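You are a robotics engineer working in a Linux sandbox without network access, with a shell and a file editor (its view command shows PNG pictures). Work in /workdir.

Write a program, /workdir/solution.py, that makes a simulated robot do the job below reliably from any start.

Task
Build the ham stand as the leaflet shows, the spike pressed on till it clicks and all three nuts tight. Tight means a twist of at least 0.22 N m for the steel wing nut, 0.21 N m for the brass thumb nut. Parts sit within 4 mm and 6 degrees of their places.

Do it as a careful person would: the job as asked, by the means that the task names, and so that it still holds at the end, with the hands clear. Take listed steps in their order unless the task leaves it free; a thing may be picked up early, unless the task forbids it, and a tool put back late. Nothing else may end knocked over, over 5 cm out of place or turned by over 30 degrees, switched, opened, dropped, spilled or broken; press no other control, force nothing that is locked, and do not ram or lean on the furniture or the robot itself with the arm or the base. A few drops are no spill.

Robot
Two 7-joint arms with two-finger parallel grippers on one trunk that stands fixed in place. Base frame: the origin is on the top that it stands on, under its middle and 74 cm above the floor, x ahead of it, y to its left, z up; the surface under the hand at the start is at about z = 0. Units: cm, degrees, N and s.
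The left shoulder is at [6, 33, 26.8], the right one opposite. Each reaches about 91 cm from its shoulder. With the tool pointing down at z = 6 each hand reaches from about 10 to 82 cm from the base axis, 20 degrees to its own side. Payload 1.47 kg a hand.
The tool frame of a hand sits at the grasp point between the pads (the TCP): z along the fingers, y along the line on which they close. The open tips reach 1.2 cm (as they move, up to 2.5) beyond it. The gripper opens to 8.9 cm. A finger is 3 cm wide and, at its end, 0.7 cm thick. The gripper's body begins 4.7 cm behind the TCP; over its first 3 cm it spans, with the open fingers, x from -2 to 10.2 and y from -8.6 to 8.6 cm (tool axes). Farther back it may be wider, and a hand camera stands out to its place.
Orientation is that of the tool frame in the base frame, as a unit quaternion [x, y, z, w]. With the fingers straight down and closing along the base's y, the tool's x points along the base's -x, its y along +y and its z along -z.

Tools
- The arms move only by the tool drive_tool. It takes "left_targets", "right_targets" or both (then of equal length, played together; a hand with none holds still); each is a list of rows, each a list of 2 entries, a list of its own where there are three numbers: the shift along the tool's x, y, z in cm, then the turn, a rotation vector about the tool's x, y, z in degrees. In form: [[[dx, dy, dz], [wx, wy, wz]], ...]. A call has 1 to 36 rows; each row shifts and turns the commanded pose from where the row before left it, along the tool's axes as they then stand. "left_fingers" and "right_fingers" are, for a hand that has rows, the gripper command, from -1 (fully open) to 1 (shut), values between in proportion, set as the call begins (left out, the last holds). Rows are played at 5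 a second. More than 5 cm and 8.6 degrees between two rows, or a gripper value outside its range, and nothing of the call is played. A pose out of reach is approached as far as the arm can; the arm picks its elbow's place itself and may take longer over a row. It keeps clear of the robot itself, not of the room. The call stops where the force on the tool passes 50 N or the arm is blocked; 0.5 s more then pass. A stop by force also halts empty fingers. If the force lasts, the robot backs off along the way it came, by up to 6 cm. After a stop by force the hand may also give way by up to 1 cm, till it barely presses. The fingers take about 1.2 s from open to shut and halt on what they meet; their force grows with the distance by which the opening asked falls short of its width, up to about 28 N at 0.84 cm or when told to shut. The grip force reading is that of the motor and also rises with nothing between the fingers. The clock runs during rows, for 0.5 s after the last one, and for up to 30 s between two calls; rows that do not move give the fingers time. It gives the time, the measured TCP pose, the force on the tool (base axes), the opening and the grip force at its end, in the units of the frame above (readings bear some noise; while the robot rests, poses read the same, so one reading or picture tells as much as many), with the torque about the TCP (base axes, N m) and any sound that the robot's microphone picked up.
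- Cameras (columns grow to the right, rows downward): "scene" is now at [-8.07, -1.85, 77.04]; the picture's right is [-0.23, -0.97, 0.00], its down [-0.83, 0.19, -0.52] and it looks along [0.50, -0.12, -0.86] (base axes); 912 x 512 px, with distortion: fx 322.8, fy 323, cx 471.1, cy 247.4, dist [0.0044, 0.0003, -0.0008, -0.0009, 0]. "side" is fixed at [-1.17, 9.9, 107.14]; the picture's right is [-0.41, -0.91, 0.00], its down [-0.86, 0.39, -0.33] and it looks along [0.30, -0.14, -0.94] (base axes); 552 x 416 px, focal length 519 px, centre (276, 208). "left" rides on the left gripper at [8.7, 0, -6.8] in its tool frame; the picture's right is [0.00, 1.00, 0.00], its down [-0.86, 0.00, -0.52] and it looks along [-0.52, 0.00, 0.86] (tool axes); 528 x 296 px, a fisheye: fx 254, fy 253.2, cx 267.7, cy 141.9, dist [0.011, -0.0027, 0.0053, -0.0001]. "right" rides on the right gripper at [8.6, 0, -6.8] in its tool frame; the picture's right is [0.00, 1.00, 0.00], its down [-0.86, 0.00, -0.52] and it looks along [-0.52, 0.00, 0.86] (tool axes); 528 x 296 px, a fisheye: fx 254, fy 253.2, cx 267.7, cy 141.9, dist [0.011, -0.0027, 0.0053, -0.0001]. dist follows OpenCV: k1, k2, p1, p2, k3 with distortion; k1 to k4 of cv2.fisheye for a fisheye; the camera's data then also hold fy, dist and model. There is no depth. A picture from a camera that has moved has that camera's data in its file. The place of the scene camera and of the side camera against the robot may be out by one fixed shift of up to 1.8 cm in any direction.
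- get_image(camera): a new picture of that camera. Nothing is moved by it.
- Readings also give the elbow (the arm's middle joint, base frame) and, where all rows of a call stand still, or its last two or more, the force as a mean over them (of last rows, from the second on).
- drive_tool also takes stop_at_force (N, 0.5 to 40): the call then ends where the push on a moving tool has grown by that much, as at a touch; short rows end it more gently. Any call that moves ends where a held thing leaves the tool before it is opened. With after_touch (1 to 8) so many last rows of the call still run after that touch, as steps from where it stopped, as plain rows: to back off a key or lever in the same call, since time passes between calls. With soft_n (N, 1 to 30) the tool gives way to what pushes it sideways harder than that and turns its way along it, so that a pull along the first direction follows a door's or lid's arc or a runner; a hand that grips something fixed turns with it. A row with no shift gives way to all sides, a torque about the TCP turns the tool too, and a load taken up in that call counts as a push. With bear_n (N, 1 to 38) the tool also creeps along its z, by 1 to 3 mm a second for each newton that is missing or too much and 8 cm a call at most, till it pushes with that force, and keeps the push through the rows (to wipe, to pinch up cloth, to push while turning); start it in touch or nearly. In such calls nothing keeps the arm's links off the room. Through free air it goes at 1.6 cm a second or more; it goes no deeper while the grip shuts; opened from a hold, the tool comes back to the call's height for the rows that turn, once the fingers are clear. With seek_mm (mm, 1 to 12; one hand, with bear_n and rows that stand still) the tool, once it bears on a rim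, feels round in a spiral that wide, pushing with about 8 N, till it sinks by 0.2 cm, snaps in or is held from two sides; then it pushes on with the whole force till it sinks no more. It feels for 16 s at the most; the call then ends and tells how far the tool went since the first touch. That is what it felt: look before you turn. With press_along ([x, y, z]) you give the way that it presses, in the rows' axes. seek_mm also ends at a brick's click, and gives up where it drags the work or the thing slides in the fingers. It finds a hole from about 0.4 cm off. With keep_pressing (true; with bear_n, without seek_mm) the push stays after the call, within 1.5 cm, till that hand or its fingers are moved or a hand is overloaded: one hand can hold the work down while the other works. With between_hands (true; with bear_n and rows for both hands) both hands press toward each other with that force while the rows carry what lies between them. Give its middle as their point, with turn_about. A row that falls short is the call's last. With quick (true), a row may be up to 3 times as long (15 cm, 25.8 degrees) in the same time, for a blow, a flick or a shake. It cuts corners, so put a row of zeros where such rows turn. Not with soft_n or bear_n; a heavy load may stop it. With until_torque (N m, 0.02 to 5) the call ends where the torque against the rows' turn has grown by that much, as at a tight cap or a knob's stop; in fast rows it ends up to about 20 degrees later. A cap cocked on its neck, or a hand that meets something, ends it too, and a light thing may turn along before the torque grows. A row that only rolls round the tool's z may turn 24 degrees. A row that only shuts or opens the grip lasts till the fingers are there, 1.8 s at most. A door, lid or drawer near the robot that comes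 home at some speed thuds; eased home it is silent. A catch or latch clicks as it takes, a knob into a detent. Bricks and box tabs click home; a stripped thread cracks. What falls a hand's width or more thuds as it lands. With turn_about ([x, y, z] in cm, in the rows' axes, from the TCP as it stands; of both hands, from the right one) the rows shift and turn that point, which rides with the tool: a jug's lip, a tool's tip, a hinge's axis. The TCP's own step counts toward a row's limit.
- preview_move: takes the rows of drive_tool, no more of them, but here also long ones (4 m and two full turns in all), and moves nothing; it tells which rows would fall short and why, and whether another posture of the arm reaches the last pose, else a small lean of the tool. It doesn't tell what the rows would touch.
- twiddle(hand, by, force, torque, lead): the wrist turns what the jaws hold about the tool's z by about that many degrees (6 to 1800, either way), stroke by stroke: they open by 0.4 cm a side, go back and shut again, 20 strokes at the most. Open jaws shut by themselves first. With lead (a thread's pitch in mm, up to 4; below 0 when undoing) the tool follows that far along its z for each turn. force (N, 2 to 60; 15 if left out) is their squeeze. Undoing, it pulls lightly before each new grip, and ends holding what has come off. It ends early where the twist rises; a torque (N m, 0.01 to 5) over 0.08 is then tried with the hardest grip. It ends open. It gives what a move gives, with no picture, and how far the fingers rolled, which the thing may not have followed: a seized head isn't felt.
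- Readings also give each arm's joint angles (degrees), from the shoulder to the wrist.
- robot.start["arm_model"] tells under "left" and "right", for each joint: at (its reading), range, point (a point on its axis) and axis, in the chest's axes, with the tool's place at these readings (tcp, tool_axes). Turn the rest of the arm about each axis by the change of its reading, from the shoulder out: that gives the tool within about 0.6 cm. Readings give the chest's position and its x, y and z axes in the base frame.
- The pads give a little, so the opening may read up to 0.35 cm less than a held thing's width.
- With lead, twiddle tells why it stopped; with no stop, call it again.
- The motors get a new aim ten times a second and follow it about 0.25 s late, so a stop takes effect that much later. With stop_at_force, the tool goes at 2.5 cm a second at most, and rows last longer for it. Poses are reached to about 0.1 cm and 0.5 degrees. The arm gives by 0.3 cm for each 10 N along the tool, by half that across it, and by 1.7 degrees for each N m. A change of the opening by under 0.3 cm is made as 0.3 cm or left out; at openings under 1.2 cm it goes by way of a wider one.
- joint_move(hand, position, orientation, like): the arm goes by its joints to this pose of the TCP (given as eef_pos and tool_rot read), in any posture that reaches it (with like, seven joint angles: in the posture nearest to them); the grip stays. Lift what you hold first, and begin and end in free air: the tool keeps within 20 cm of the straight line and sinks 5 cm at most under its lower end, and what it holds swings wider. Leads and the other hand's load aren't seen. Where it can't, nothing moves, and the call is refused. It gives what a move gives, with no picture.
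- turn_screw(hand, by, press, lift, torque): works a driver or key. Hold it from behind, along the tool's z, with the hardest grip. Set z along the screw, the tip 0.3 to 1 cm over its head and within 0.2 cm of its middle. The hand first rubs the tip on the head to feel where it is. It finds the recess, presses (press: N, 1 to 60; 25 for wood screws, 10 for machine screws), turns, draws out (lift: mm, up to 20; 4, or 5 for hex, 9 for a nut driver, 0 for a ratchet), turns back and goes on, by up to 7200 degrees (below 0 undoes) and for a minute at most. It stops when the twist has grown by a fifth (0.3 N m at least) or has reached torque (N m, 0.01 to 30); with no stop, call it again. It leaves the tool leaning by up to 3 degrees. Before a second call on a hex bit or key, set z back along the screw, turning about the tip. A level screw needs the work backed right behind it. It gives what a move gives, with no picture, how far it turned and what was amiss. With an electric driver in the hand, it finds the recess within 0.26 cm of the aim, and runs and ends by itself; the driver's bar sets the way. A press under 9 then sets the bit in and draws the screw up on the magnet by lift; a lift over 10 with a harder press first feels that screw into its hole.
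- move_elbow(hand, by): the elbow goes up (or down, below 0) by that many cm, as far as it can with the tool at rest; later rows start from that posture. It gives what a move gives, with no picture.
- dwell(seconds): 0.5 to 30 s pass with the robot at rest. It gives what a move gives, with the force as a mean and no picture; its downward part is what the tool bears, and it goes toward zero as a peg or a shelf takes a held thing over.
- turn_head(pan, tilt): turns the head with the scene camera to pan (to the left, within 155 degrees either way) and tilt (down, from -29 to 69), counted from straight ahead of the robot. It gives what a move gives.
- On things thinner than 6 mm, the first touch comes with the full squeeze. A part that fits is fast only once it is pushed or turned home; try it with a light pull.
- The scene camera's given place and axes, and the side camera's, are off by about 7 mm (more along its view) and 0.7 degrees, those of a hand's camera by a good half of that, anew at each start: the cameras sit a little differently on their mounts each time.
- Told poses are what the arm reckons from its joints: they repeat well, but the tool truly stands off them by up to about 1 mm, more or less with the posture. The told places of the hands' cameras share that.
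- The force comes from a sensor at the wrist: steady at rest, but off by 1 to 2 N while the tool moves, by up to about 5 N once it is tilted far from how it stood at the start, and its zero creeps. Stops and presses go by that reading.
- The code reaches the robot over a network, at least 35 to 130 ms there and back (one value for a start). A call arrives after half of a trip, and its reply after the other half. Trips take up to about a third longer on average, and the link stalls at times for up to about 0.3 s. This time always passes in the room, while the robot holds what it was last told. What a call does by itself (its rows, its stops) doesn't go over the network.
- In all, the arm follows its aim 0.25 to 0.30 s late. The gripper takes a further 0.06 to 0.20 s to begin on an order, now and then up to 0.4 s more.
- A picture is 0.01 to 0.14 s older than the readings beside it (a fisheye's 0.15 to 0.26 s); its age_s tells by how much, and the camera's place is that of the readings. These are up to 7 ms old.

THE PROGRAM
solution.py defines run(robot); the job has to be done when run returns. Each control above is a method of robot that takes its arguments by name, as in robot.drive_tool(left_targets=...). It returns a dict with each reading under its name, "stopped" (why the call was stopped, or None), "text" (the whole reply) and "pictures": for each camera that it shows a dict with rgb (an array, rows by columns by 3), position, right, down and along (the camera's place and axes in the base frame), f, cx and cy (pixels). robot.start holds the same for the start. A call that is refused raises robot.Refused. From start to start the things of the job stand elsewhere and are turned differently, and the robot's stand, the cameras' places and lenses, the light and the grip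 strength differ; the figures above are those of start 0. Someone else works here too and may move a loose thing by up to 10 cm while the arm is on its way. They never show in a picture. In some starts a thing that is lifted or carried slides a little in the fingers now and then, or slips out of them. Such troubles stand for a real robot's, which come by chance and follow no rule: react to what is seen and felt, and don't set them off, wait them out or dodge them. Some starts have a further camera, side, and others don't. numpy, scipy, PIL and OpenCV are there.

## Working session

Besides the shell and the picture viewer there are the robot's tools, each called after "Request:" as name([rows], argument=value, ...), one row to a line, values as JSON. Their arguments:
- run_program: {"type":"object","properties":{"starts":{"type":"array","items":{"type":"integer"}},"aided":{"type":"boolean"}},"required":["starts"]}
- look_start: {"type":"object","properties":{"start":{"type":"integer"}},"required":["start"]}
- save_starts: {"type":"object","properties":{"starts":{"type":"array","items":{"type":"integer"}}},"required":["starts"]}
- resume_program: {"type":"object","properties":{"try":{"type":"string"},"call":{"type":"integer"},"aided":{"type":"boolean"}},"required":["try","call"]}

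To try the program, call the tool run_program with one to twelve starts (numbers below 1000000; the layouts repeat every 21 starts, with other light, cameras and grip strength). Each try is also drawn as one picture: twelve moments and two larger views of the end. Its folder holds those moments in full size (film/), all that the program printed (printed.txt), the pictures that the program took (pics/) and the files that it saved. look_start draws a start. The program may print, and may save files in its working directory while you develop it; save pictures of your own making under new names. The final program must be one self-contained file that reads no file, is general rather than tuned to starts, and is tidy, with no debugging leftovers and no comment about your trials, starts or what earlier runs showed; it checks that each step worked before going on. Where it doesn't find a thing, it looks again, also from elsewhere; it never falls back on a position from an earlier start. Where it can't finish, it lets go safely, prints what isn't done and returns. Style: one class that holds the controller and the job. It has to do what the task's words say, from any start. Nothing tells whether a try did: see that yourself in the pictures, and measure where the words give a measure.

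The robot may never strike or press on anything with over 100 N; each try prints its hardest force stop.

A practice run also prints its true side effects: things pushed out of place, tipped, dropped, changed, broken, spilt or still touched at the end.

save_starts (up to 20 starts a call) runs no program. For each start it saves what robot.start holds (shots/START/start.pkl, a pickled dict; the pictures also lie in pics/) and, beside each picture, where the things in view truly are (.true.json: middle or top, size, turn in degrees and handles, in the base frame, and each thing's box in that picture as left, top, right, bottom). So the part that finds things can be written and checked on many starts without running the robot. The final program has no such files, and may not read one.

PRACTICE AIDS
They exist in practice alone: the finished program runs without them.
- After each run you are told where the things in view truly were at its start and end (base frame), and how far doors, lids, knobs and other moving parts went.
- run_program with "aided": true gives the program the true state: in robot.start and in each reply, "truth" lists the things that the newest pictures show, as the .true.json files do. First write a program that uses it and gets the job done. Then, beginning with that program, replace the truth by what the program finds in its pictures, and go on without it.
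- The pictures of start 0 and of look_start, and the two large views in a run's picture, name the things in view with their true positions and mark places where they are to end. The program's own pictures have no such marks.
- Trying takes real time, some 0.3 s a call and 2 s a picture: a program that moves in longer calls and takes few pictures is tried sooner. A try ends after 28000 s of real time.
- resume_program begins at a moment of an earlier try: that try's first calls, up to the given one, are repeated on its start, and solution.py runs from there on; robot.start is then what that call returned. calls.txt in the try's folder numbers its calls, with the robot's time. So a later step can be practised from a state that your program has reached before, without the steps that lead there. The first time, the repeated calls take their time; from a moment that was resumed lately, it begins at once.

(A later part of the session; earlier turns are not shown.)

```bash
cd /workdir; cat src/c_parts.py src/c2_pictures.py src/c3_head.py
```

```text
# The parts. Each has its origin under its middle, as it stands in the finished ham stand.
BOARD_TOP = 3.1
STUDS = (-16.5, -9.2)
RODS = (-4.3, 4.3)
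MORTISE = 12.5
ALL_ROUND = np.vstack([circle(np.cos(angle), np.sin(angle), sides=int(20 * np.cos(angle)))
                       for angle in np.linspace(-1.41, 1.41, 10)])


def holds(point, axis, width, cost=0.0, also=()):
    """The tool's poses in a part's frame that shut the fingers on a point, and their costs.

    The pads have to cover the further points too.
    """
    axis = unit(axis)
    forward = unit(np.cross(axis, Z + 1e-6 * Y))
    tools, costs = [], []
    for side in (1, -1):
        square = pose(point, np.c_[side * forward, side * axis, np.cross(forward, axis)])
        for angle in range(0, 360, 5):
            for depth, shallow in ((1.5, 0), (1.0, 0.3), (0.6, 0.7), (0.35, 1.5)):
                for aside in (0, 0.5, -0.5, 1, -1):
                    tools.append(square @ turn(Y, angle) @ shift(aside, 0, depth - fingertip(width)))
                    costs.append(cost + shallow + 1.2 * abs(aside))
    xs, _, zs = carry(inverse(np.array(tools)), np.array([point, *also])).T
    covered = ((np.abs(xs) < 1.35) & (zs < fingertip(width) - 0.3)).all(axis=0)
    return Record(tools=np.array(tools)[covered], costs=np.array(costs)[covered], width=width)


def toppled(model, weight, ups):
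    """For each direction of a model that is let go pointing up: the one that ends up on top."""
    arms = model.corners - weight
    for step in np.geomspace(0.08, 0.0005, 300):
        lowest = arms[(ups @ arms.T).argmin(axis=1)]
        ups = unit(ups + step * unit(lowest - ups * (lowest * ups).sum(axis=1, keepdims=True)))
    return ups


def on_table(model, turned):
    """The pose with this turn in which a model touches the table, its middle over the origin."""
    turned = pose(axes=turned[:3, :3])
    x, y, _ = carry(turned, model.middle[None])[0]
    return shift(-x, -y, -carry(turned, model.corners)[:, 2].min()) @ turned


def stances(model, weight):
    """Ways to let a part go on the table: the tilt in which it comes to rest, a cost, the pose."""
    found = []
    for axis in (X, Y):
        poses = [on_table(model, turn(axis, angle)) for angle in range(0, 360, 5)]
        ups = np.array([at[2, :3] for at in poses])
        rests = toppled(model, weight, ups)
        tipping = np.degrees(np.arccos(np.clip((ups * rests).sum(axis=1), -1, 1)))
        for k, at in enumerate(poses):
            near = rests[(k + np.array([-2, 2])) % len(poses)]
            if tipping[k] < 1 or tipping[k] < 42 and (near @ rests[k]).min() > 0.9:
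                found.append((tilt(rests[k]), tipping[k] / 8, at))
    return found


def squared(part, at):
    """The same pose, named so that a spacer is right way up and a lying round part is unrolled."""
    if part is SPACER and at[2, 2] < 0:
        at = at @ pose(2 * part.shape.middle) @ turn(X, 180)
    if part.round and tilt(at[:3, 2]) > 5:
        at = at @ turn(Z, np.degrees(np.arctan2(at[2, 1], at[2, 0])))
    return at


def settled(part, at):
    """Where a part comes to rest when it is let go at this pose on the table."""
    corners = carry(at, part.shape.corners)
    foot = corners[corners[:, 2] < corners[:, 2].min() + 0.05].mean(axis=0)
    up = at[:3, :3] @ toppled(part.shape, part.weight, at[None, 2, :3])[0]
    at = squared(part, pose(foot) @ upended(up) @ pose(-foot) @ at)
    return shift(z=-carry(at, part.shape.corners)[:, 2].min()) @ at


def sits_in(at, seat):
    return at[2, 3] < seat[2, 3] + 0.3 and tilt(at[:3, 2]) < 4.5


def aspects(model):
    """Points on a model and just off its edges, and which of them show from each way all round."""
    some = slice(None, None, len(model.points) // 200 + 1)
    margin = max(0.4, model.radius / 14)
    skin, halo = model.skin[::2], model.points[some] + margin * unit(model.normals[some].sum(axis=1))
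    halo = halo[np.max([depth_in(body, halo) for body in model.solids], axis=0) < -margin / 2]
    eyes = model.middle + 60 * ALL_ROUND
    return Record(points=np.vstack([skin, halo]), facing=model.facing[::2].T,
                  shown=np.array([~shadowed(model, eye, skin, -0.03) for eye in eyes]),
                  clear=np.array([~shadowed(model, eye, 3 * halo - 2 * eye, margin / 3) for eye in eyes]))


def kind(name, colour, model, weight=None, turns=1, ups=(Z,), laid=1, alike=(), grips=(),
         entry=0.0, pitch=0.0):
    """A sort of part: its look, its centre of weight, its symmetry, and how it can be gripped.

    It looks the same in so many turns about z, and from afar much alike at some other angles. It
    can rest with any of the ups on top, and is laid out in one of the first few of these ways. A
    grip is a point, the line on which the fingers close there, the width, and a cost. It meets
    what takes it at the height entry over its seat.
    """
    return Record(name=name, colour=colour, shape=model, weight=weight, round=turns > 10,
                  rests=np.array([on_table(model, upended(up)) for up in ups]), laid=laid,
                  alike=alike, entry=entry, pitch=pitch, grips=[holds(*grip) for grip in grips],
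                  stances=stances(model, weight) if grips else [], aspects=aspects(model),
                  symmetries=np.array([turn(Z, 360 * k / turns) for k in range(turns)]))


def holes(radius, z, places):
    return [(circle(radius, z, x, y), Z) for x, y in places]


def mirrored(outline, axis, ends):
    return [slab([(side * y, z) for y, z in outline], axis, ends) for side in (1, -1)]


def tub(foot, rim, inside, floor):
    """The floor and the four walls between two rounded rectangles and a plain one inside."""
    walls = [solid([*np.roll(foot, -2 - 5 * k, axis=0)[:6], *np.roll(rim, -2 - 5 * k, axis=0)[:6],
                    *np.roll(inside, -k, axis=0)[:2]]) for k in range(4)]
    return walls + [solid([foot, foot + floor * Z])]


ROD_PLACES = [(0, y) for y in RODS]
BOARD = kind("board", "wood", shape(
    [box(xs, (-7.5, 7.5), (0.32, BOARD_TOP)) for xs in ((-21, -5.75), (3.35, 21))]
    + [box((-5.75, 3.35), ys, (0.32, top))
       for ys, top in (((-7.5, -2.85), BOARD_TOP), ((-2.85, 2.85), 1.1), ((2.85, 7.5), BOARD_TOP))]
    + [box((-18, 18), (-5, 5), (0, 0.32), True)]
    + [lathe([(0.37, BOARD_TOP), (0.37, 4.2), (0.3, 4.4)], True, x, sides=12) for x in STUDS],
    [(rectangle(x, length, width, BOARD_TOP), Z) for x, length, width in (
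        (MORTISE, 2.88, 6.88), (MORTISE - 4.24, 4.06, 1.66), (MORTISE + 4.24, 4.06, 1.66))], 0.3))
LEAFLET = kind("leaflet", "pale", shape(
    [slab([(-9.65, 0.1), (5.35, 26.5), (5.55, 26.4), (-9.4, 0)], 0, (-21, 21)),
     box((-21, 21), (-9.65, 9.65), (0, 0.2)),
     slab([(-9.4, 0), (3.0, 22.0), (9.65, 0)], 0, (-0.2, 0.2), True)], spacing=0.6))
CRADLE = kind("cradle", "black", shape(
    [box((-5.64, 5.64), (-2.19, 2.19), (0, 0.38))]
    + mirrored([(1.8, 0.37), (5.8, 4.58), (6.19, 4.2), (2.19, 0.0)], 0, (-5.64, -0.68)),
    holes(0.465, 0.38, [(-3.15, 0), (4.15, 0)])), (-1.9, 0, 1.5), entry=1.3,
    ups=(Z, -Z, X, (-0.55, 0, -0.83)),
    grips=[((-3.16, side * 4.1, 2.4), X, 4.96) for side in (1, -1)] + [((2, 0, 0.19), Y, 4.38, 3)])
SPIKE = kind("spike", "steel", shape(
    [lathe([(0.8, 0), (0.8, 1.45), (0.14, 3.2)])], [(circle(0.41, 0), -Z)]), (0, 0, 1.22),
    turns=12, ups=(X, Z, (0.94, 0, -0.35)), entry=0.9,
    grips=[((0, 0, 0.95), Y, 1.6), ((0, 0, 1.6), Z, 3.2, 3)]
    + [((0, -side * 0.33, 1.6), (0, side, 1.73), 3.24, 5) for side in (1, -1)])
THUMB_NUT = kind("brass thumb nut", "brass", shape(
    [lathe([(1.61, 0.6), (1.61, 1.8)], sides=10), lathe([(0.88, 0), (0.88, 0.6)])],
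    holes(0.4, 1.8, [(0, 0)])), (0, 0, 1.08),
    turns=10, ups=(Z, -Z, Y, (0, 0.67, 0.75)), entry=0.9, pitch=0.125,
    grips=[((0, 0, 1.3), Y, 3.06), ((0, 0, 0.8), Y, 3.06, 1)])
CUP = kind("drip cup", "red", shape(
    tub(rectangle(0, 8.4, 5.04, 0, 0.65), rectangle(0, 8.96, 5.34, 3.25, 0.65),
        rectangle(0, 8.2, 4.6, 3.25), 0.28), blunt=True), (0, 0, 1.22),
    turns=2, ups=(Z, -Z, (0, 1, 0.09), (1, 0, 0.09)), entry=2.0,
    grips=[((0, 0, 2.9), Y, 5.5), ((0, 0, 1.2), Y, 5.4, 2), ((2.5, 0, 1.7), Y, 5.45, 3),
           ((0, 2.2, 1.69), Z, 3.38, 3)])
UPRIGHT = kind("upright", "wood", shape(
    [box((-1.4, 1.4), (-3.4, 3.4), (0, 1.8)),
     slab([(-4.15, 1.8), (4.15, 1.8), (5.6, 16.7), (-5.6, 16.7)], 0, (-1.39, 1.39))]
    + [lathe(profile, True, y=y, sides=12) for y in RODS for profile in (
        [(0.36, 16.7), (0.36, 22.45)], [(0.4, 22.45), (0.4, 24.1), (0.28, 24.3)])], spacing=0.3),
    (0, 0, 10.4), turns=2, ups=(Z, X, (0, 0.99, 0.1)), entry=1.8,
    grips=[((0, 0, 15.7), X, 2.8), ((0, 3.7, 11.5), X, 2.8, 4)])
FOOT = shift(-1.4) @ turn(X, 90)  # its z is the edge that the lying upright is raised about
ROD_GRIPS = [holds((0, y, 21.5), Y, 0.72) for y in RODS]
BRACE = kind("brace", "brown", shape(
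    [slab([(-1.98, 1.5), (-1.76, 0), (1.76, 0), (1.98, 1.5)], 1, (-0.78, 0.78)),
     slab([(-2.79, 1.5), (-2.72, 9.1), (-1.6, 9.1), (2.77, 2.9), (2.57, 1.5)], 1,
          (-0.78, 0.78))]), (-0.52, 0, 3.85), ups=(Z, Y, -Y, X, (-0.82, 0, -0.58)), alike=(180,), entry=1.5,
    grips=[((-0.5, 0, 5.4), Y, 1.6), ((1.3, 0, 3.6), Y, 1.6), ((-1.2, 0, 3.2), Y, 1.6, 2),
           ((0, 0, 2.9), X, 5.56, 3)])
SADDLE = kind("saddle", "brown", shape(
    [box((-1.69, 1.69), (-5.78, 5.78), (0, 1.19))]
    + mirrored([(0.35, 1.19), (3.0, 1.19), (3.0, 2.98), (2.5, 2.98)], 0, (-1.69, 1.69)),
    holes(0.47, 1.19, ROD_PLACES)), (0, 0, 0.97), turns=2, ups=(Z, X, -Z), entry=7.6,
    grips=[((0, 0, 0.9), X, 3.4), ((0, 0, 2.5), Y, 6.0, 4), ((0, 4.6, 0.6), X, 3.4, 7)])
SPACER = kind("spacer", "steel", shape(
    [lathe([(0.9, 0), (0.9, 4.4)])], holes(0.425, 4.4, [(0, 0)]) + [(circle(0.425, 0), -Z)]),
    (0, 0, 2.2), turns=12, ups=(Z, X), entry=6.4,
    grips=[((0, 0, 3.3), Y, 1.8), ((0, 0, 2.2), Z, 4.4, 5)])
BAR = kind("clamp bar", "steel", shape(
    [box((-1.41, 1.41), (-5.8, 5.8), (0.73, 1.5)), box((-1.1, 1.1), (-2.7, 2.7), (0, 0.73), True)],
    holes(0.455, 1.5, ROD_PLACES)), (0, 0, 1.08),
    turns=2, ups=(Z, -Z, X, (0.92, 0, 0.39)), entry=2.0,
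    grips=[((0, 0, 1.1), X, 2.8), ((0, 0, 0.6), X, 2.8, 4), ((0.6, 0, 0.75), Z, 1.5, 4),
           ((0, 4.4, 1.1), X, 2.8, 8)])
WING_NUT = kind("wing nut", "steel", shape(
    [lathe([(0.86, 0), (0.86, 1.31)])]
    + mirrored([(0.7, 0.31), (1.52, 0.65), (2.09, 1.53), (1.89, 2.39), (1.27, 2.26), (0.7, 1.31)],
               0, (-0.2, 0.2)),
    holes(0.42, 1.31, [(0, 0)]) + [(circle(0.43, 0), -Z)], 0.15), (0, 0, 0.89),
    turns=2, ups=(X, (0.95, 0.32, 0), (0.95, -0.32, 0), Z, -Z, (0.85, 0, -0.52)), laid=3,
    alike=(19, -19), entry=1.2, pitch=0.125,
    grips=[((0, 0, 0.9), X, 1.72), ((0, 0, 1.53), Y, 4.18),
           ((0, 0, 1.16), Z, 2.33, 8, [(0, -1.3, 2.3), (0, 1.3, 2.3)])]
    + [((-0.46, side * 0.15, 1.53), (0.34, side, 0), 4.09, 1, [(-0.2, -side * 2.09, 1.53)])
       for side in (1, -1)]
    + [((0, side * 0.4, 1.3), (0, side, 1), 3.64, 8) for side in (1, -1)])

# The leaflet's steps: the part, the part that takes it, and its seat in that one's frame.
STEPS = [
    (CRADLE, BOARD, shift(-13.35, 0, BOARD_TOP)),
    (SPIKE, BOARD, shift(STUDS[0], 0, BOARD_TOP + 0.4)),
    (THUMB_NUT, BOARD, shift(STUDS[1], 0, BOARD_TOP + 0.4)),
    (CUP, BOARD, shift(-1.2, 0, BOARD_TOP - CUP.entry)),
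    (UPRIGHT, BOARD, shift(MORTISE, 0, BOARD_TOP - UPRIGHT.entry)),
    (BRACE, BOARD, shift(MORTISE - 4.33, 0, BOARD_TOP - BRACE.entry) @ turn(Z, 180)),
    (BRACE, BOARD, shift(MORTISE + 4.33, 0, BOARD_TOP - BRACE.entry)),
    (SADDLE, UPRIGHT, shift(z=16.76)),
    *[(SPACER, UPRIGHT, shift(0, y, 18.0)) for y in RODS],
    (BAR, UPRIGHT, shift(z=21.67)),
    *[(WING_NUT, UPRIGHT, shift(0, y, 23.17)) for y in RODS]]


# Each material's ranges of warmth, greenness and lightness: logarithms against the blue table.
MATERIALS = {
    "table": ((-0.25, 0.16), (-0.07, 0.07), (-0.8, 0.4)),
    "wood": ((0.7, 1.4), (-0.055, 0.07), (-0.8, 1.0)),
    "brown": ((0.56, 1.4), (-0.2, -0.05), (-1.8, -0.15)),
    "red": ((0.7, 3.0), (-1.5, -0.22), (-2.0, 0.5)),
    "brass": ((0.7, 3.0), (0.075, 1.0), (-1.2, 1.0)),
    "black": ((0.27, 0.56), (-0.12, 0.03), (-2.0, -0.22)),
    "steel": ((0.17, 0.62), (-0.1, 0.04), (0.13, 2.0)),
    "pale": ((0.3, 1.5), (-0.3, 0.2), (-1.0, 2.0))}


def material_maps(rgb):
    """For each material, how surely each pixel shows it, from 0 to 255."""
    logs = np.log(cv2.GaussianBlur(rgb.astype(np.float32), (0, 0), 0.7) + 6)
    blueness = np.where(logs[..., 1] > np.log(45), logs[..., 2] - logs[..., 0], -1)
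    table = np.median(logs[blueness >= np.percentile(blueness, 98) - 0.15], axis=0)
    red, green, blue = np.moveaxis(logs - table, 2, 0)
    features = (red - blue, green - (red + blue) / 2, (red + green + blue) / 3)
    return {name: np.uint8(255 * np.prod(
        [np.clip(0.5 + np.minimum(value - low, high - value) / blur, 0, 1)
         for value, (low, high), blur in zip(features, ranges, (0.14, 0.04, 0.2))], axis=0))
        for name, ranges in MATERIALS.items()}


def pixels(lens, points):
    """Where points of a fisheye camera's own frame lie in its picture."""
    off_axis = np.hypot(points[..., 0], points[..., 1]) + 1e-9
    angle = np.arctan2(off_axis, points[..., 2])
    scale = angle * np.polyval([*lens["dist"][::-1], 1], angle ** 2) / off_axis
    return points[..., :2] * scale[..., None] * (lens["f"], lens["fy"]) + (lens["cx"], lens["cy"])


def sight_lines(lens, places):
    """The directions, in a fisheye camera's own frame, that pixels look along."""
    flat = (places - (lens["cx"], lens["cy"])) / (lens["f"], lens["fy"])
    angle = radius = np.linalg.norm(flat, axis=-1, keepdims=True)
    for _ in range(4):
        angle = radius / np.polyval([*lens["dist"][::-1], 1], angle ** 2)
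    return np.concatenate([unit(flat) * np.sin(angle), np.cos(angle)], axis=-1)


def sample(image, places, smooth=cv2.INTER_LINEAR):
    """The image at a table of pixel places; zero beyond its border."""
    return cv2.remap(np.asarray(image, np.float32), np.asarray(places, np.float32), None, smooth)


def nearest_edges(image, places, across, window):
    """How far across its line each place lies from the picture's edge there, and how clear it is."""
    steps = np.arange(-window - 1.5, window + 1.6, 0.5)
    lines = places[:, None] + steps[:, None] * across[:, None]
    along = across[:, None, ::-1] * (0.8, -0.8)
    profile = sample(image, np.hstack([lines - along, lines, lines + along]), cv2.INTER_CUBIC)
    profile = profile.reshape(len(places), 3, len(steps), 3).mean(axis=1)
    slope = np.linalg.norm(profile[:, 3:] - profile[:, :-3], axis=2) / 1.5
    steps = (steps[4:-1] + steps[1:-4]) / 2
    before, here, after = slope[:, :-2], slope[:, 1:-1], slope[:, 2:]
    merit = here * ((here >= before) & (here > after)) * np.exp(-(steps / window) ** 2 / 0.72)
    best = np.arange(len(places)), merit.argmax(axis=1)
    fraction = 0.25 * (before - after) / np.minimum(before - 2 * here + after, -1e-6)
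    return (steps[best[1]] + np.clip(fraction[best], -0.5, 0.5),
            np.clip((here[best] - 3) / 12, 0, 1) * (merit[best] > 0))


class HamStand:
    """Finds the parts with the hands' cameras and builds the stand, step by step.

    A thing has a pose (where it is or was last; sure, if it has been seen there). While it is held
    it has a hand and a grip, its pose in the tool frame. Once mounted it has a host and a seat,
    its pose in the host's frame. Whatever goes amiss raises a RuntimeError and is tried again.
    """

    def __init__(self, robot):
        self.robot = robot
        self.readings = dict(robot.start)
        self.arms = {hand: self.read_arm(hand) for hand in HANDS}
        self.mounts = {hand: np.eye(4) for hand in HANDS}
        self.calibrated, self.chance = set(), np.random.default_rng(0)
        self.grippers, self.barred = {}, []
        self.settled, self.parking, self.clicked = True, False, False
        self.table = Record(pose=np.eye(4), half=np.array([150, 150]))
        self.things = [Record(kind=kind, shape=kind.shape, pose=None, sure=False, hand=None,
                              grip=None, anchor=None, plan=None, host=None, seat=None, done=False,
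                              staged=[])
                       for kind in [BOARD, LEAFLET] + [step[0] for step in STEPS]]
        self.board = self.things[0]
```

```bash
cd /workdir; cat src/d_arm.py
```

```text
    # ------------------------------------------------------------------ readings

    def call(self, control, **arguments):
        reply = getattr(self.robot, control)(**arguments)
        self.readings.update(reply)
        self.settled = control == "dwell"
        self.clicked |= "heard: snap" in reply["text"]
        for hand in filter(self.load, HANDS):
            if self.is_empty(hand):
                thing = self.load(hand)
                thing.pose = pose(self.held_pose(thing)[:3, 3] * (1, 1, 0)) @ thing.kind.rests[0]
                self.debug("DROP", thing.kind.name, self.held_pose(thing)[:3, 3])  # DBG
                thing.hand = None
                self.lose(thing, "has left the fingers")
        return reply

    def tool(self, hand):
        return pose(self.readings[hand + "_eef_pos"],
                    Rotation.from_quat(self.readings[hand + "_tool_rot"]).as_matrix())

    def joints(self, hand):
        return np.array(self.readings[hand + "_joint angles"], float)

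    def width(self, hand):
        return self.readings[hand + "_width"]

    def is_empty(self, hand):
        return self.width(hand) < 0.2 or self.readings[hand + "_grip_force"] < 8

    def force(self, hand):
        return np.array(self.readings[hand + "_ft_force"], float)

    def rest(self, seconds=0.5):
        return self.call("dwell", seconds=seconds)

    # ---------------------------------------------------------------- kinematics

    def read_arm(self, hand):
        """The arm's joint axes, tool and collision balls with all joints at zero."""
        model = self.robot.start["arm_model"][hand]
        chain = pose(self.readings["chest position"], np.array(self.readings["chest axes"]).T)
        points, axes = [], []
        for angle, point, axis in zip(model["at"], np.array(model["point"]), model["axis"]):
            points.append(carry(chain, point[None])[0])
            axes.append(chain[:3, :3] @ unit(axis))
            chain = chain @ pose(point) @ turn(axis, -angle) @ pose(-point)
        tool = chain @ pose(model["tcp"], np.array(model["tool_axes"]).T)
        mirror = (1, 1 if hand == "right" else -1, 1)
        return Record(points=np.array(points), axes=np.array(axes), tool=tool,
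                      limits=np.array(model["range"]).T, shoulder=points[0],
                      link=np.r_[ARM_BALLS[:, 0], [7] * len(HAND_BALLS)].astype(int),
                      balls=np.vstack([points[0] + ARM_BALLS[:, 1:4] * mirror,
                                       carry(tool, HAND_BALLS[:, :3])]),
                      radii=np.r_[ARM_BALLS[:, 4], HAND_BALLS[:, 3]])

    def links(self, hand, joints):
        """For each row of joint angles, how the base and the seven links are moved."""
        arm = self.arms[hand]
        joints = np.radians(np.atleast_2d(joints))
        frames = np.tile(np.eye(4), (8, len(joints), 1, 1))
        for k, (point, axis) in enumerate(zip(arm.points, arm.axes)):
            step = frames[0].copy()
            step[:, :3, :3] = Rotation.from_rotvec(joints[:, k, None] * axis).as_matrix()
            step[:, :3, 3] = point - step[:, :3, :3] @ point
            frames[k + 1] = frames[k] @ step
        return frames

    def tool_at(self, hand, joints):
        return self.links(hand, joints)[7] @ self.arms[hand].tool

    def balls(self, hand, joints):
        arm = self.arms[hand]
        frames = self.links(hand, joints)[arm.link]
        return np.einsum("bnij,bj->nbi", frames[..., :3, :], np.c_[arm.balls, arm.link * 0 + 1])

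    def solve(self, hand, goals, seeds, rounds=25):
        """Joint angles for tool poses, with each seed's third joint kept; NaN where it fails."""
        arm, free = self.arms[hand], [0, 1, 3, 4, 5, 6]
        joints = np.array(seeds, float)
        busy = np.arange(len(joints))
        for _ in range(rounds):
            frames = self.links(hand, joints[busy])
            tools = frames[7] @ arm.tool
            twist = goals[busy, :3, :3] @ tools[:, :3, :3].transpose(0, 2, 1)
            error = np.c_[(goals[busy, :3, 3] - tools[:, :3, 3]) / 30,
                          Rotation.from_matrix(twist).as_rotvec()]
            axes = np.einsum("knij,kj->nki", frames[free][..., :3, :3], arm.axes[free])
            points = np.einsum("knij,kj->nki", frames[free][..., :3, :],
                               np.c_[arm.points[free], np.ones(6)])
            slopes = np.dstack([np.cross(axes, tools[:, None, :3, 3] - points) / 30, axes])
            step = np.linalg.solve(slopes @ slopes.transpose(0, 2, 1) + 1e-3 * np.eye(6),
                                   slopes @ error[..., None])[..., 0]
            step /= np.maximum(1, np.abs(step).max(axis=1, keepdims=True) / 0.5)
            joints[np.ix_(busy, free)] += np.degrees(step)
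            busy = busy[np.linalg.norm(error, axis=1) > 1e-3]
            if not len(busy):
                break
        joints[busy] = np.nan
        middle = arm.limits.mean(axis=0)
        return (joints - middle + 180) % 360 - 180 + middle

    def seeds(self, hand, goals, swivel, flipped):
        """Elbow-up postures that point at the goals; a flipped wrist reaches nearer to the base."""
        arm = self.arms[hand]
        towards = goals[:, :3, 3] - 22 * goals[:, :3, 2] - arm.shoulder
        heading = np.degrees(np.arctan2(towards[:, 1], towards[:, 0])) * arm.axes[0, 2]
        wrist = (150 * np.sign(swivel), -50) if flipped else (0, 65)
        seeds = np.tile([0, 5, swivel, 110, *wrist, 0.0], (len(goals), 1))
        seeds[:, 0] = heading - swivel
        twist = self.tool_at(hand, seeds)[:, :3, :3].transpose(0, 2, 1) @ goals[:, :3, :3]
        roll = np.arctan2(twist[:, 1, 0] - twist[:, 0, 1], twist[:, 0, 0] + twist[:, 1, 1])
        seeds[:, 6] = np.degrees(roll) * np.sign(arm.axes[6] @ arm.tool[:3, 2])
        return seeds

    # ----------------------------------------------------------------- clearance

    def own_room(self, hand, joints):
        """Least distance of the arm from itself, the trunk and the other arm's column."""
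        arm, other = self.arms[hand], self.arms[self.other(hand)]
        balls = self.balls(hand, joints)
        inner, outer, links = arm.link <= 2, arm.link >= 5, slice(len(ARM_BALLS) + 1)
        gaps = (np.linalg.norm(balls[:, inner, None] - balls[:, None, outer], axis=3)
                - arm.radii[inner, None] - arm.radii[outer])
        column = np.linalg.norm((other.balls - other.shoulder)[:, :2], axis=1) < 1.5
        fixed = np.vstack([TRUNK_BALLS[2:], np.c_[other.balls[column], other.radii[column]]])
        return np.min([gaps.min(axis=(1, 2)), self.pillar_room(self.tool_at(hand, joints)),
                       self.ball_gap(balls[:, links], arm.radii[links], fixed)], axis=0)

    def pillar_room(self, tools):
        """How far the gripper, open or shut, keeps from the feet and columns of the robot."""
        outline = np.vstack([self.hand_shape(OPEN).probes[::2], self.hand_shape(OPEN).corners,
                             self.hand_shape(1.8, fingers).corners])
        pillars = [(0, 0, 0, 4.2, 5), (-2, 0, -0.1, 3.4, 80)]
        for x, y, _ in (arm.shoulder for arm in self.arms.values()):
            pillars += [(x + 1.3, y, 0, 5.4, 6), (x, y, 0, 5.2, 30)]
        room = np.full(len(tools), 8.0)
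        for x, y, slant, radius, top in pillars:
            near = np.linalg.norm(tools[:, :2, 3] - (x, y), axis=1) < 28
            xs, ys, zs = np.moveaxis(carry(tools[near], outline), 2, 0)
            gaps = np.maximum(np.hypot(xs - x - slant * zs, ys - y) - radius, zs - top - 1)
            room[near] = np.minimum(room[near], gaps.min(axis=1) - GUARD)
        return room

    @staticmethod
    def ball_gap(balls, radii, others):
        distances = np.linalg.norm(balls[:, :, None] - others[:, :3], axis=3)
        return (distances - radii[:, None] - others[:, 3]).min(axis=(1, 2))

    def arms_gap(self, hand, joints, other_joints):
        """Least distance between the two arms, with room for the other's fingers."""
        other = self.other(hand)
        others = np.vstack([np.c_[self.balls(other, other_joints)[0], self.arms[other].radii],
                            np.r_[self.tool_at(other, other_joints)[0, :3, 3], 6.0]])
        balls = np.hstack([self.balls(hand, joints), self.tool_at(hand, joints)[:, None, :3, 3]])
        return self.ball_gap(balls, np.r_[self.arms[hand].radii, 3.0], others)

    def obstacles(self, but=()):
        return [thing for thing in self.things if thing.pose is not None
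                and thing.hand is None and not any(thing is skipped for skipped in but)]

    def arm_room(self, hand, joints, but=()):
        """Least distance of the arm's links from the table and the things on it."""
        arm = self.arms[hand]
        moving = (arm.link > 1) & (arm.link < 7)
        balls, radii = self.balls(hand, joints)[:, moving], arm.radii[moving]
        gaps = balls[..., 2] - radii
        for thing in self.obstacles(but):
            local = carry(inverse(thing.pose), balls)
            near = np.linalg.norm(local - thing.shape.middle, axis=2) < thing.shape.radius + 12
            depth = np.max([depth_in(body, local[near]) for body in thing.shape.solids], axis=0)
            gaps[near] = np.minimum(gaps[near], -depth - (radii * near)[near])
        return gaps.min(axis=1)

    def room(self, model, poses, things, enough=4.0):
        """Least distance of a model, at each of its poses, from the things."""
        gaps = np.full(len(poses), float(enough))
        for thing in things:
            local = inverse(thing.pose) @ poses
            middles = carry(local, model.middle[None])[:, 0]
            near = np.flatnonzero(np.linalg.norm(middles - thing.shape.middle, axis=1)
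                                  < model.radius + thing.shape.radius + enough)
            for moved, still, frames in ((model, thing.shape, local[near]),
                                         (thing.shape, model, inverse(local[near]))):
                points = carry(frames, moved.probes)
                low, high = still.corners.min(axis=0), still.corners.max(axis=0)
                row, column = np.nonzero(((points > low - enough) & (points < high + enough))
                                         .all(axis=2))
                depth = np.max([depth_in(body, points[row, column]) for body in still.solids],
                               axis=0)
                np.minimum.at(gaps, near[row], -depth)
        return gaps

    @staticmethod
    def height(model, poses):
        """Least distance of a model, at each of its poses, from the table."""
        return carry(poses, model.corners)[..., 2].min(axis=-1)

    def postures(self, hand, courses, but=()):
        """For each course of tool poses, the best posture at its first pose and what it costs.

        The cost is infinite where the arm cannot follow the course.
        """
        courses = np.asarray(courses)
        low, high = self.arms[hand].limits
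        spare = np.array([15, 12, 15, 3, 12, 12, 12])
        shoulder = np.r_[self.arms[self.other(hand)].shoulder + 5 * Z, 16.0][None]
        best, costs = np.zeros((len(courses), 7)), np.full(len(courses), np.inf)
        for swivel, flipped in SWIVELS:
            rows = np.flatnonzero(costs > 1 + abs(swivel) / 60 + 3 * flipped)
            if not len(rows):
                break
            joints = self.seeds(hand, courses[rows, 0], swivel, flipped)
            cost = np.zeros(len(rows))
            for k in range(courses.shape[1]):
                solved = self.solve(hand, courses[rows, k], joints)
                good = ((solved > low + spare) & (solved < high - spare)).all(axis=1)
                if k:
                    good &= (np.abs(solved - joints) < 75).all(axis=1)
                first = (first if k else solved)[good]
                rows, joints, cost = rows[good], solved[good], cost[good]
                if not len(rows):
                    break
                room = np.minimum(self.own_room(hand, joints), self.arm_room(hand, joints, but))
                slack = (np.minimum(joints - low, high - joints) - spare).min(axis=1)
                crowding = -self.ball_gap(self.balls(hand, joints), self.arms[hand].radii, shoulder)
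                cost = np.maximum(cost, np.where(room < 0.3, np.inf, np.clip(5 - room, 0, 5) ** 2 / 5
                                                 + np.clip(crowding, 0, None) / 2
                                                 + np.clip(25 - slack, 0, 25) / 12))
            cost += abs(swivel) / 60 + 3 * flipped
            better = cost < costs[rows]
            best[rows[better]], costs[rows[better]] = first[better], cost[better]
        return best, costs

    # -------------------------------------------------------------------- motion

    @staticmethod
    def other(hand):
        return HANDS[1 - HANDS.index(hand)]

    def load(self, hand):
        return next((thing for thing in self.things if thing.hand == hand), None)

    def hand_shape(self, width, build=gripper):
        key = round(width * 10), build
        if key not in self.grippers:
            self.grippers[key] = build(key[0] / 10)
        return self.grippers[key]

    def gaps(self, hand, postures, berth=BERTH):
        """For each posture, by how much it keeps the distances that a way through free air needs."""
        tools, things, load = self.tool_at(hand, postures), self.obstacles(), self.load(hand)
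        model = self.hand_shape(self.width(hand))
        gaps = [self.own_room(hand, postures) - 0.5,
                self.arms_gap(hand, postures, self.joints(self.other(hand))) - 0.5,
                self.arm_room(hand, postures) - berth]
        for model, poses in [(model, tools)] + ([(load.shape, tools @ load.grip)] if load else []):
            gaps += [self.room(model, poses, things) - berth, self.height(model, poses) - berth]
        return np.array(gaps)

    def way_is_clear(self, hand, start, end, berth):
        """Near its ends, the way between two postures may be as tight as the ends themselves."""
        way = np.linspace(start, end, int(np.abs(end - start).max() / 2) + 3)
        gaps = self.gaps(hand, way, berth)
        ease = np.clip(1.3 - np.abs(way - way[[0, -1], None]).max(axis=2) / 12, 0, 1)
        allowance = np.clip(0.3 - gaps[:, [0, -1], None], 0, None) * ease
        return (gaps + allowance.max(axis=1)).min() > 0

    def raised(self, hand, joints, berth):
        """Postures with the tool drawn back or lifted and, higher up, also made upright."""
        tool = self.tool_at(hand, joints)[0]
        upright = pose(tool[:3, 3]) @ upended(-tool[:3, 2]) @ pose(axes=tool[:3, :3])
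        inward = unit((self.arms[hand].shoulder - tool[:3, 3]) * (1, 1, 0))
        goals = [goal for by in (5, 10, 16) for goal in (shift(z=by) @ tool, tool @ shift(z=-by))]
        goals += [pose(back * inward + Z * max(level - tool[2, 3], 0)) @ start
                  for start in (tool, upright) for level in (24, 38, 52) for back in (0, 12, -10)]
        solved = self.solve(hand, np.array(goals), np.tile(joints, (len(goals), 1)))
        low, high = self.arms[hand].limits
        good = ((solved > low + 3) & (solved < high - 3) & (np.abs(solved - joints) < 100))
        solved = np.vstack([joints, np.unique(solved[good.all(axis=1)].round(1), axis=0)])
        gaps = self.gaps(hand, solved, berth)
        return solved[(gaps > np.minimum(gaps[:, :1] - 0.2, 0)).all(axis=0)]

    def route(self, hand, goal, berth):
        """The shortest clear chain of postures to the goal, by way of raised ones if need be."""
        start = self.joints(hand)
        high = [np.r_[joints[0] + joints[2], PARKED[1:6], joints[6]] for joints in (start, goal)]
        stops = np.vstack([self.raised(hand, start, berth), high,
                           self.raised(hand, goal, berth)[::-1]])
        changes = np.abs(stops[:, None] - stops)
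        costs = changes.max(axis=2) + 0.2 * changes.sum(axis=2) + 40
        cleared = set()
        for _ in range(90):
            _, before = dijkstra(costs, indices=0, return_predecessors=True)
            chain = [len(stops) - 1]
            while chain[0] > 0:
                chain.insert(0, before[chain[0]])
            if chain[0] < 0:
                break
            for leg in set(zip(chain, chain[1:])) - cleared:
                if not self.way_is_clear(hand, *stops[list(leg)], berth):
                    costs[leg] = costs[leg[::-1]] = np.inf
                    break
                cleared.add(leg)
            else:
                return list(stops[chain[1:]])
        return []

    def travel(self, hand, goal):
        """Takes the arm to a posture by its joints, the other arm giving way."""
        self.make_way(hand, goal)
        for _ in range(8):
            route = (self.route(hand, goal, BERTH) or self.route(hand, goal, BERTH / 2)
                     or self.route(hand, goal, BERTH / 4))
            if not route: self.debug("NOROUTE", hand, goal.tolist())  # DBG
            if not route:
                break
            if all(self.swing(hand, end) for end in route):
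                return
        raise RuntimeError(f"the {hand} arm finds no clear way")

    def swing(self, hand, end):
        """Moves the joints; where that is refused, the tool leads a little way. Tells if it arrived."""
        change = np.abs(end - self.joints(hand))
        legs = int(max(change[:6].max() / 70, change[6] / 170)) + (change.max() > 0.5)
        for joints in np.linspace(self.joints(hand), end, legs + 1)[1:]:
            tool, start = self.tool_at(hand, joints)[0], self.joints(hand)
            try:
                stopped = self.call("joint_move", hand=hand, position=tool[:3, 3].tolist(),
                                    orientation=Rotation.from_matrix(tool[:3, :3]).as_quat().tolist(),
                                    like=joints.tolist())["stopped"]
            except self.robot.Refused:
                share = min(1, 20 / np.abs(joints - start).max())
                stopped = self.move(hand, self.tool_at(hand, start + share * (joints - start))[0], 1.0,
                                    stop_at_force=10)
                if not stopped and gap_between(self.tool(hand), tool)[0] > 0.5:
                    return False
            if stopped:
                raise RuntimeError(f"the {hand} arm was stopped on its way")
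        return True

    def make_way(self, hand, goal):
        """Parks the other arm, turned away, if it stands near the way to this posture."""
        other = self.other(hand)
        way = np.linspace(self.joints(hand), goal, 12)
        now = self.joints(other)
        if self.parking or self.arms_gap(hand, way, now).min() > 9:
            return
        parks = [np.r_[heading, PARKED[1:6]] for heading in (-70, -40, -100, -10)]
        parks += [np.r_[shoulder, 10, -45 - shoulder, 95, 0, 95] for shoulder in (50, 85, 115)]
        park = max((np.r_[joints, np.clip(now[6], -90, 90)] for joints in parks), key=lambda joints:
                   min(self.arms_gap(hand, way, joints).min(), 12) - np.abs(joints - now).max() / 100)
        self.parking = True
        try:
            self.travel(other, park)
        finally:
            self.parking = False

    def rows(self, hand, goal, step):
        """The rows that drive the tool straight to a pose, in the whole mm that the arm takes."""
        start = self.tool(hand)
        distance, angle = gap_between(start, goal)
        count = int(max(distance / step, angle / 8)) + 1
        way = np.round(goal[:3, 3] - start[:3, 3], 1) / count
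        spin = turn_between(start, goal) / count * (angle > FINEST_TURN)
        rows, axes = [], start[:3, :3]
        for _ in range(count):
            rows.append([(axes.T @ way).tolist(), spin.tolist()])
            axes = axes @ Rotation.from_rotvec(spin, degrees=True).as_matrix()
        return rows

    def approach(self, hand, posture, tool):
        """Goes to a posture from which the tool can drive on to a pose; else that pose is barred."""
        self.barred.append((hand, tool))
        self.travel(hand, posture)
        preview = self.robot.preview_move(**{hand + "_targets": self.rows(hand, tool, 2.0)})
        if "fall short" in preview["text"]:
            raise RuntimeError(f"the {hand} hand cannot reach in there")
        self.barred.pop()

    def move(self, hand, goal, step=3.0, **options):
        """Drives the tool straight to a pose; tells whether the call was stopped."""
        rows = self.rows(hand, goal, step)
        for first in range(0, len(rows), 36):
            if self.drive(hand, rows[first:first + 36], **options):
                return True
        return False

    def drive(self, hand, rows, **options):
        return self.call("drive_tool", **{hand + "_targets": rows}, **options)["stopped"]

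    def lift(self, hand, by, step=1.0, **options):
        return self.move(hand, shift(z=by) @ self.tool(hand), step, **options)

    def set_opening(self, hand, width):
        self.drive(hand, [STILL], **{hand + "_fingers": max(1 - 2 * width / OPEN, -1.0)})
```

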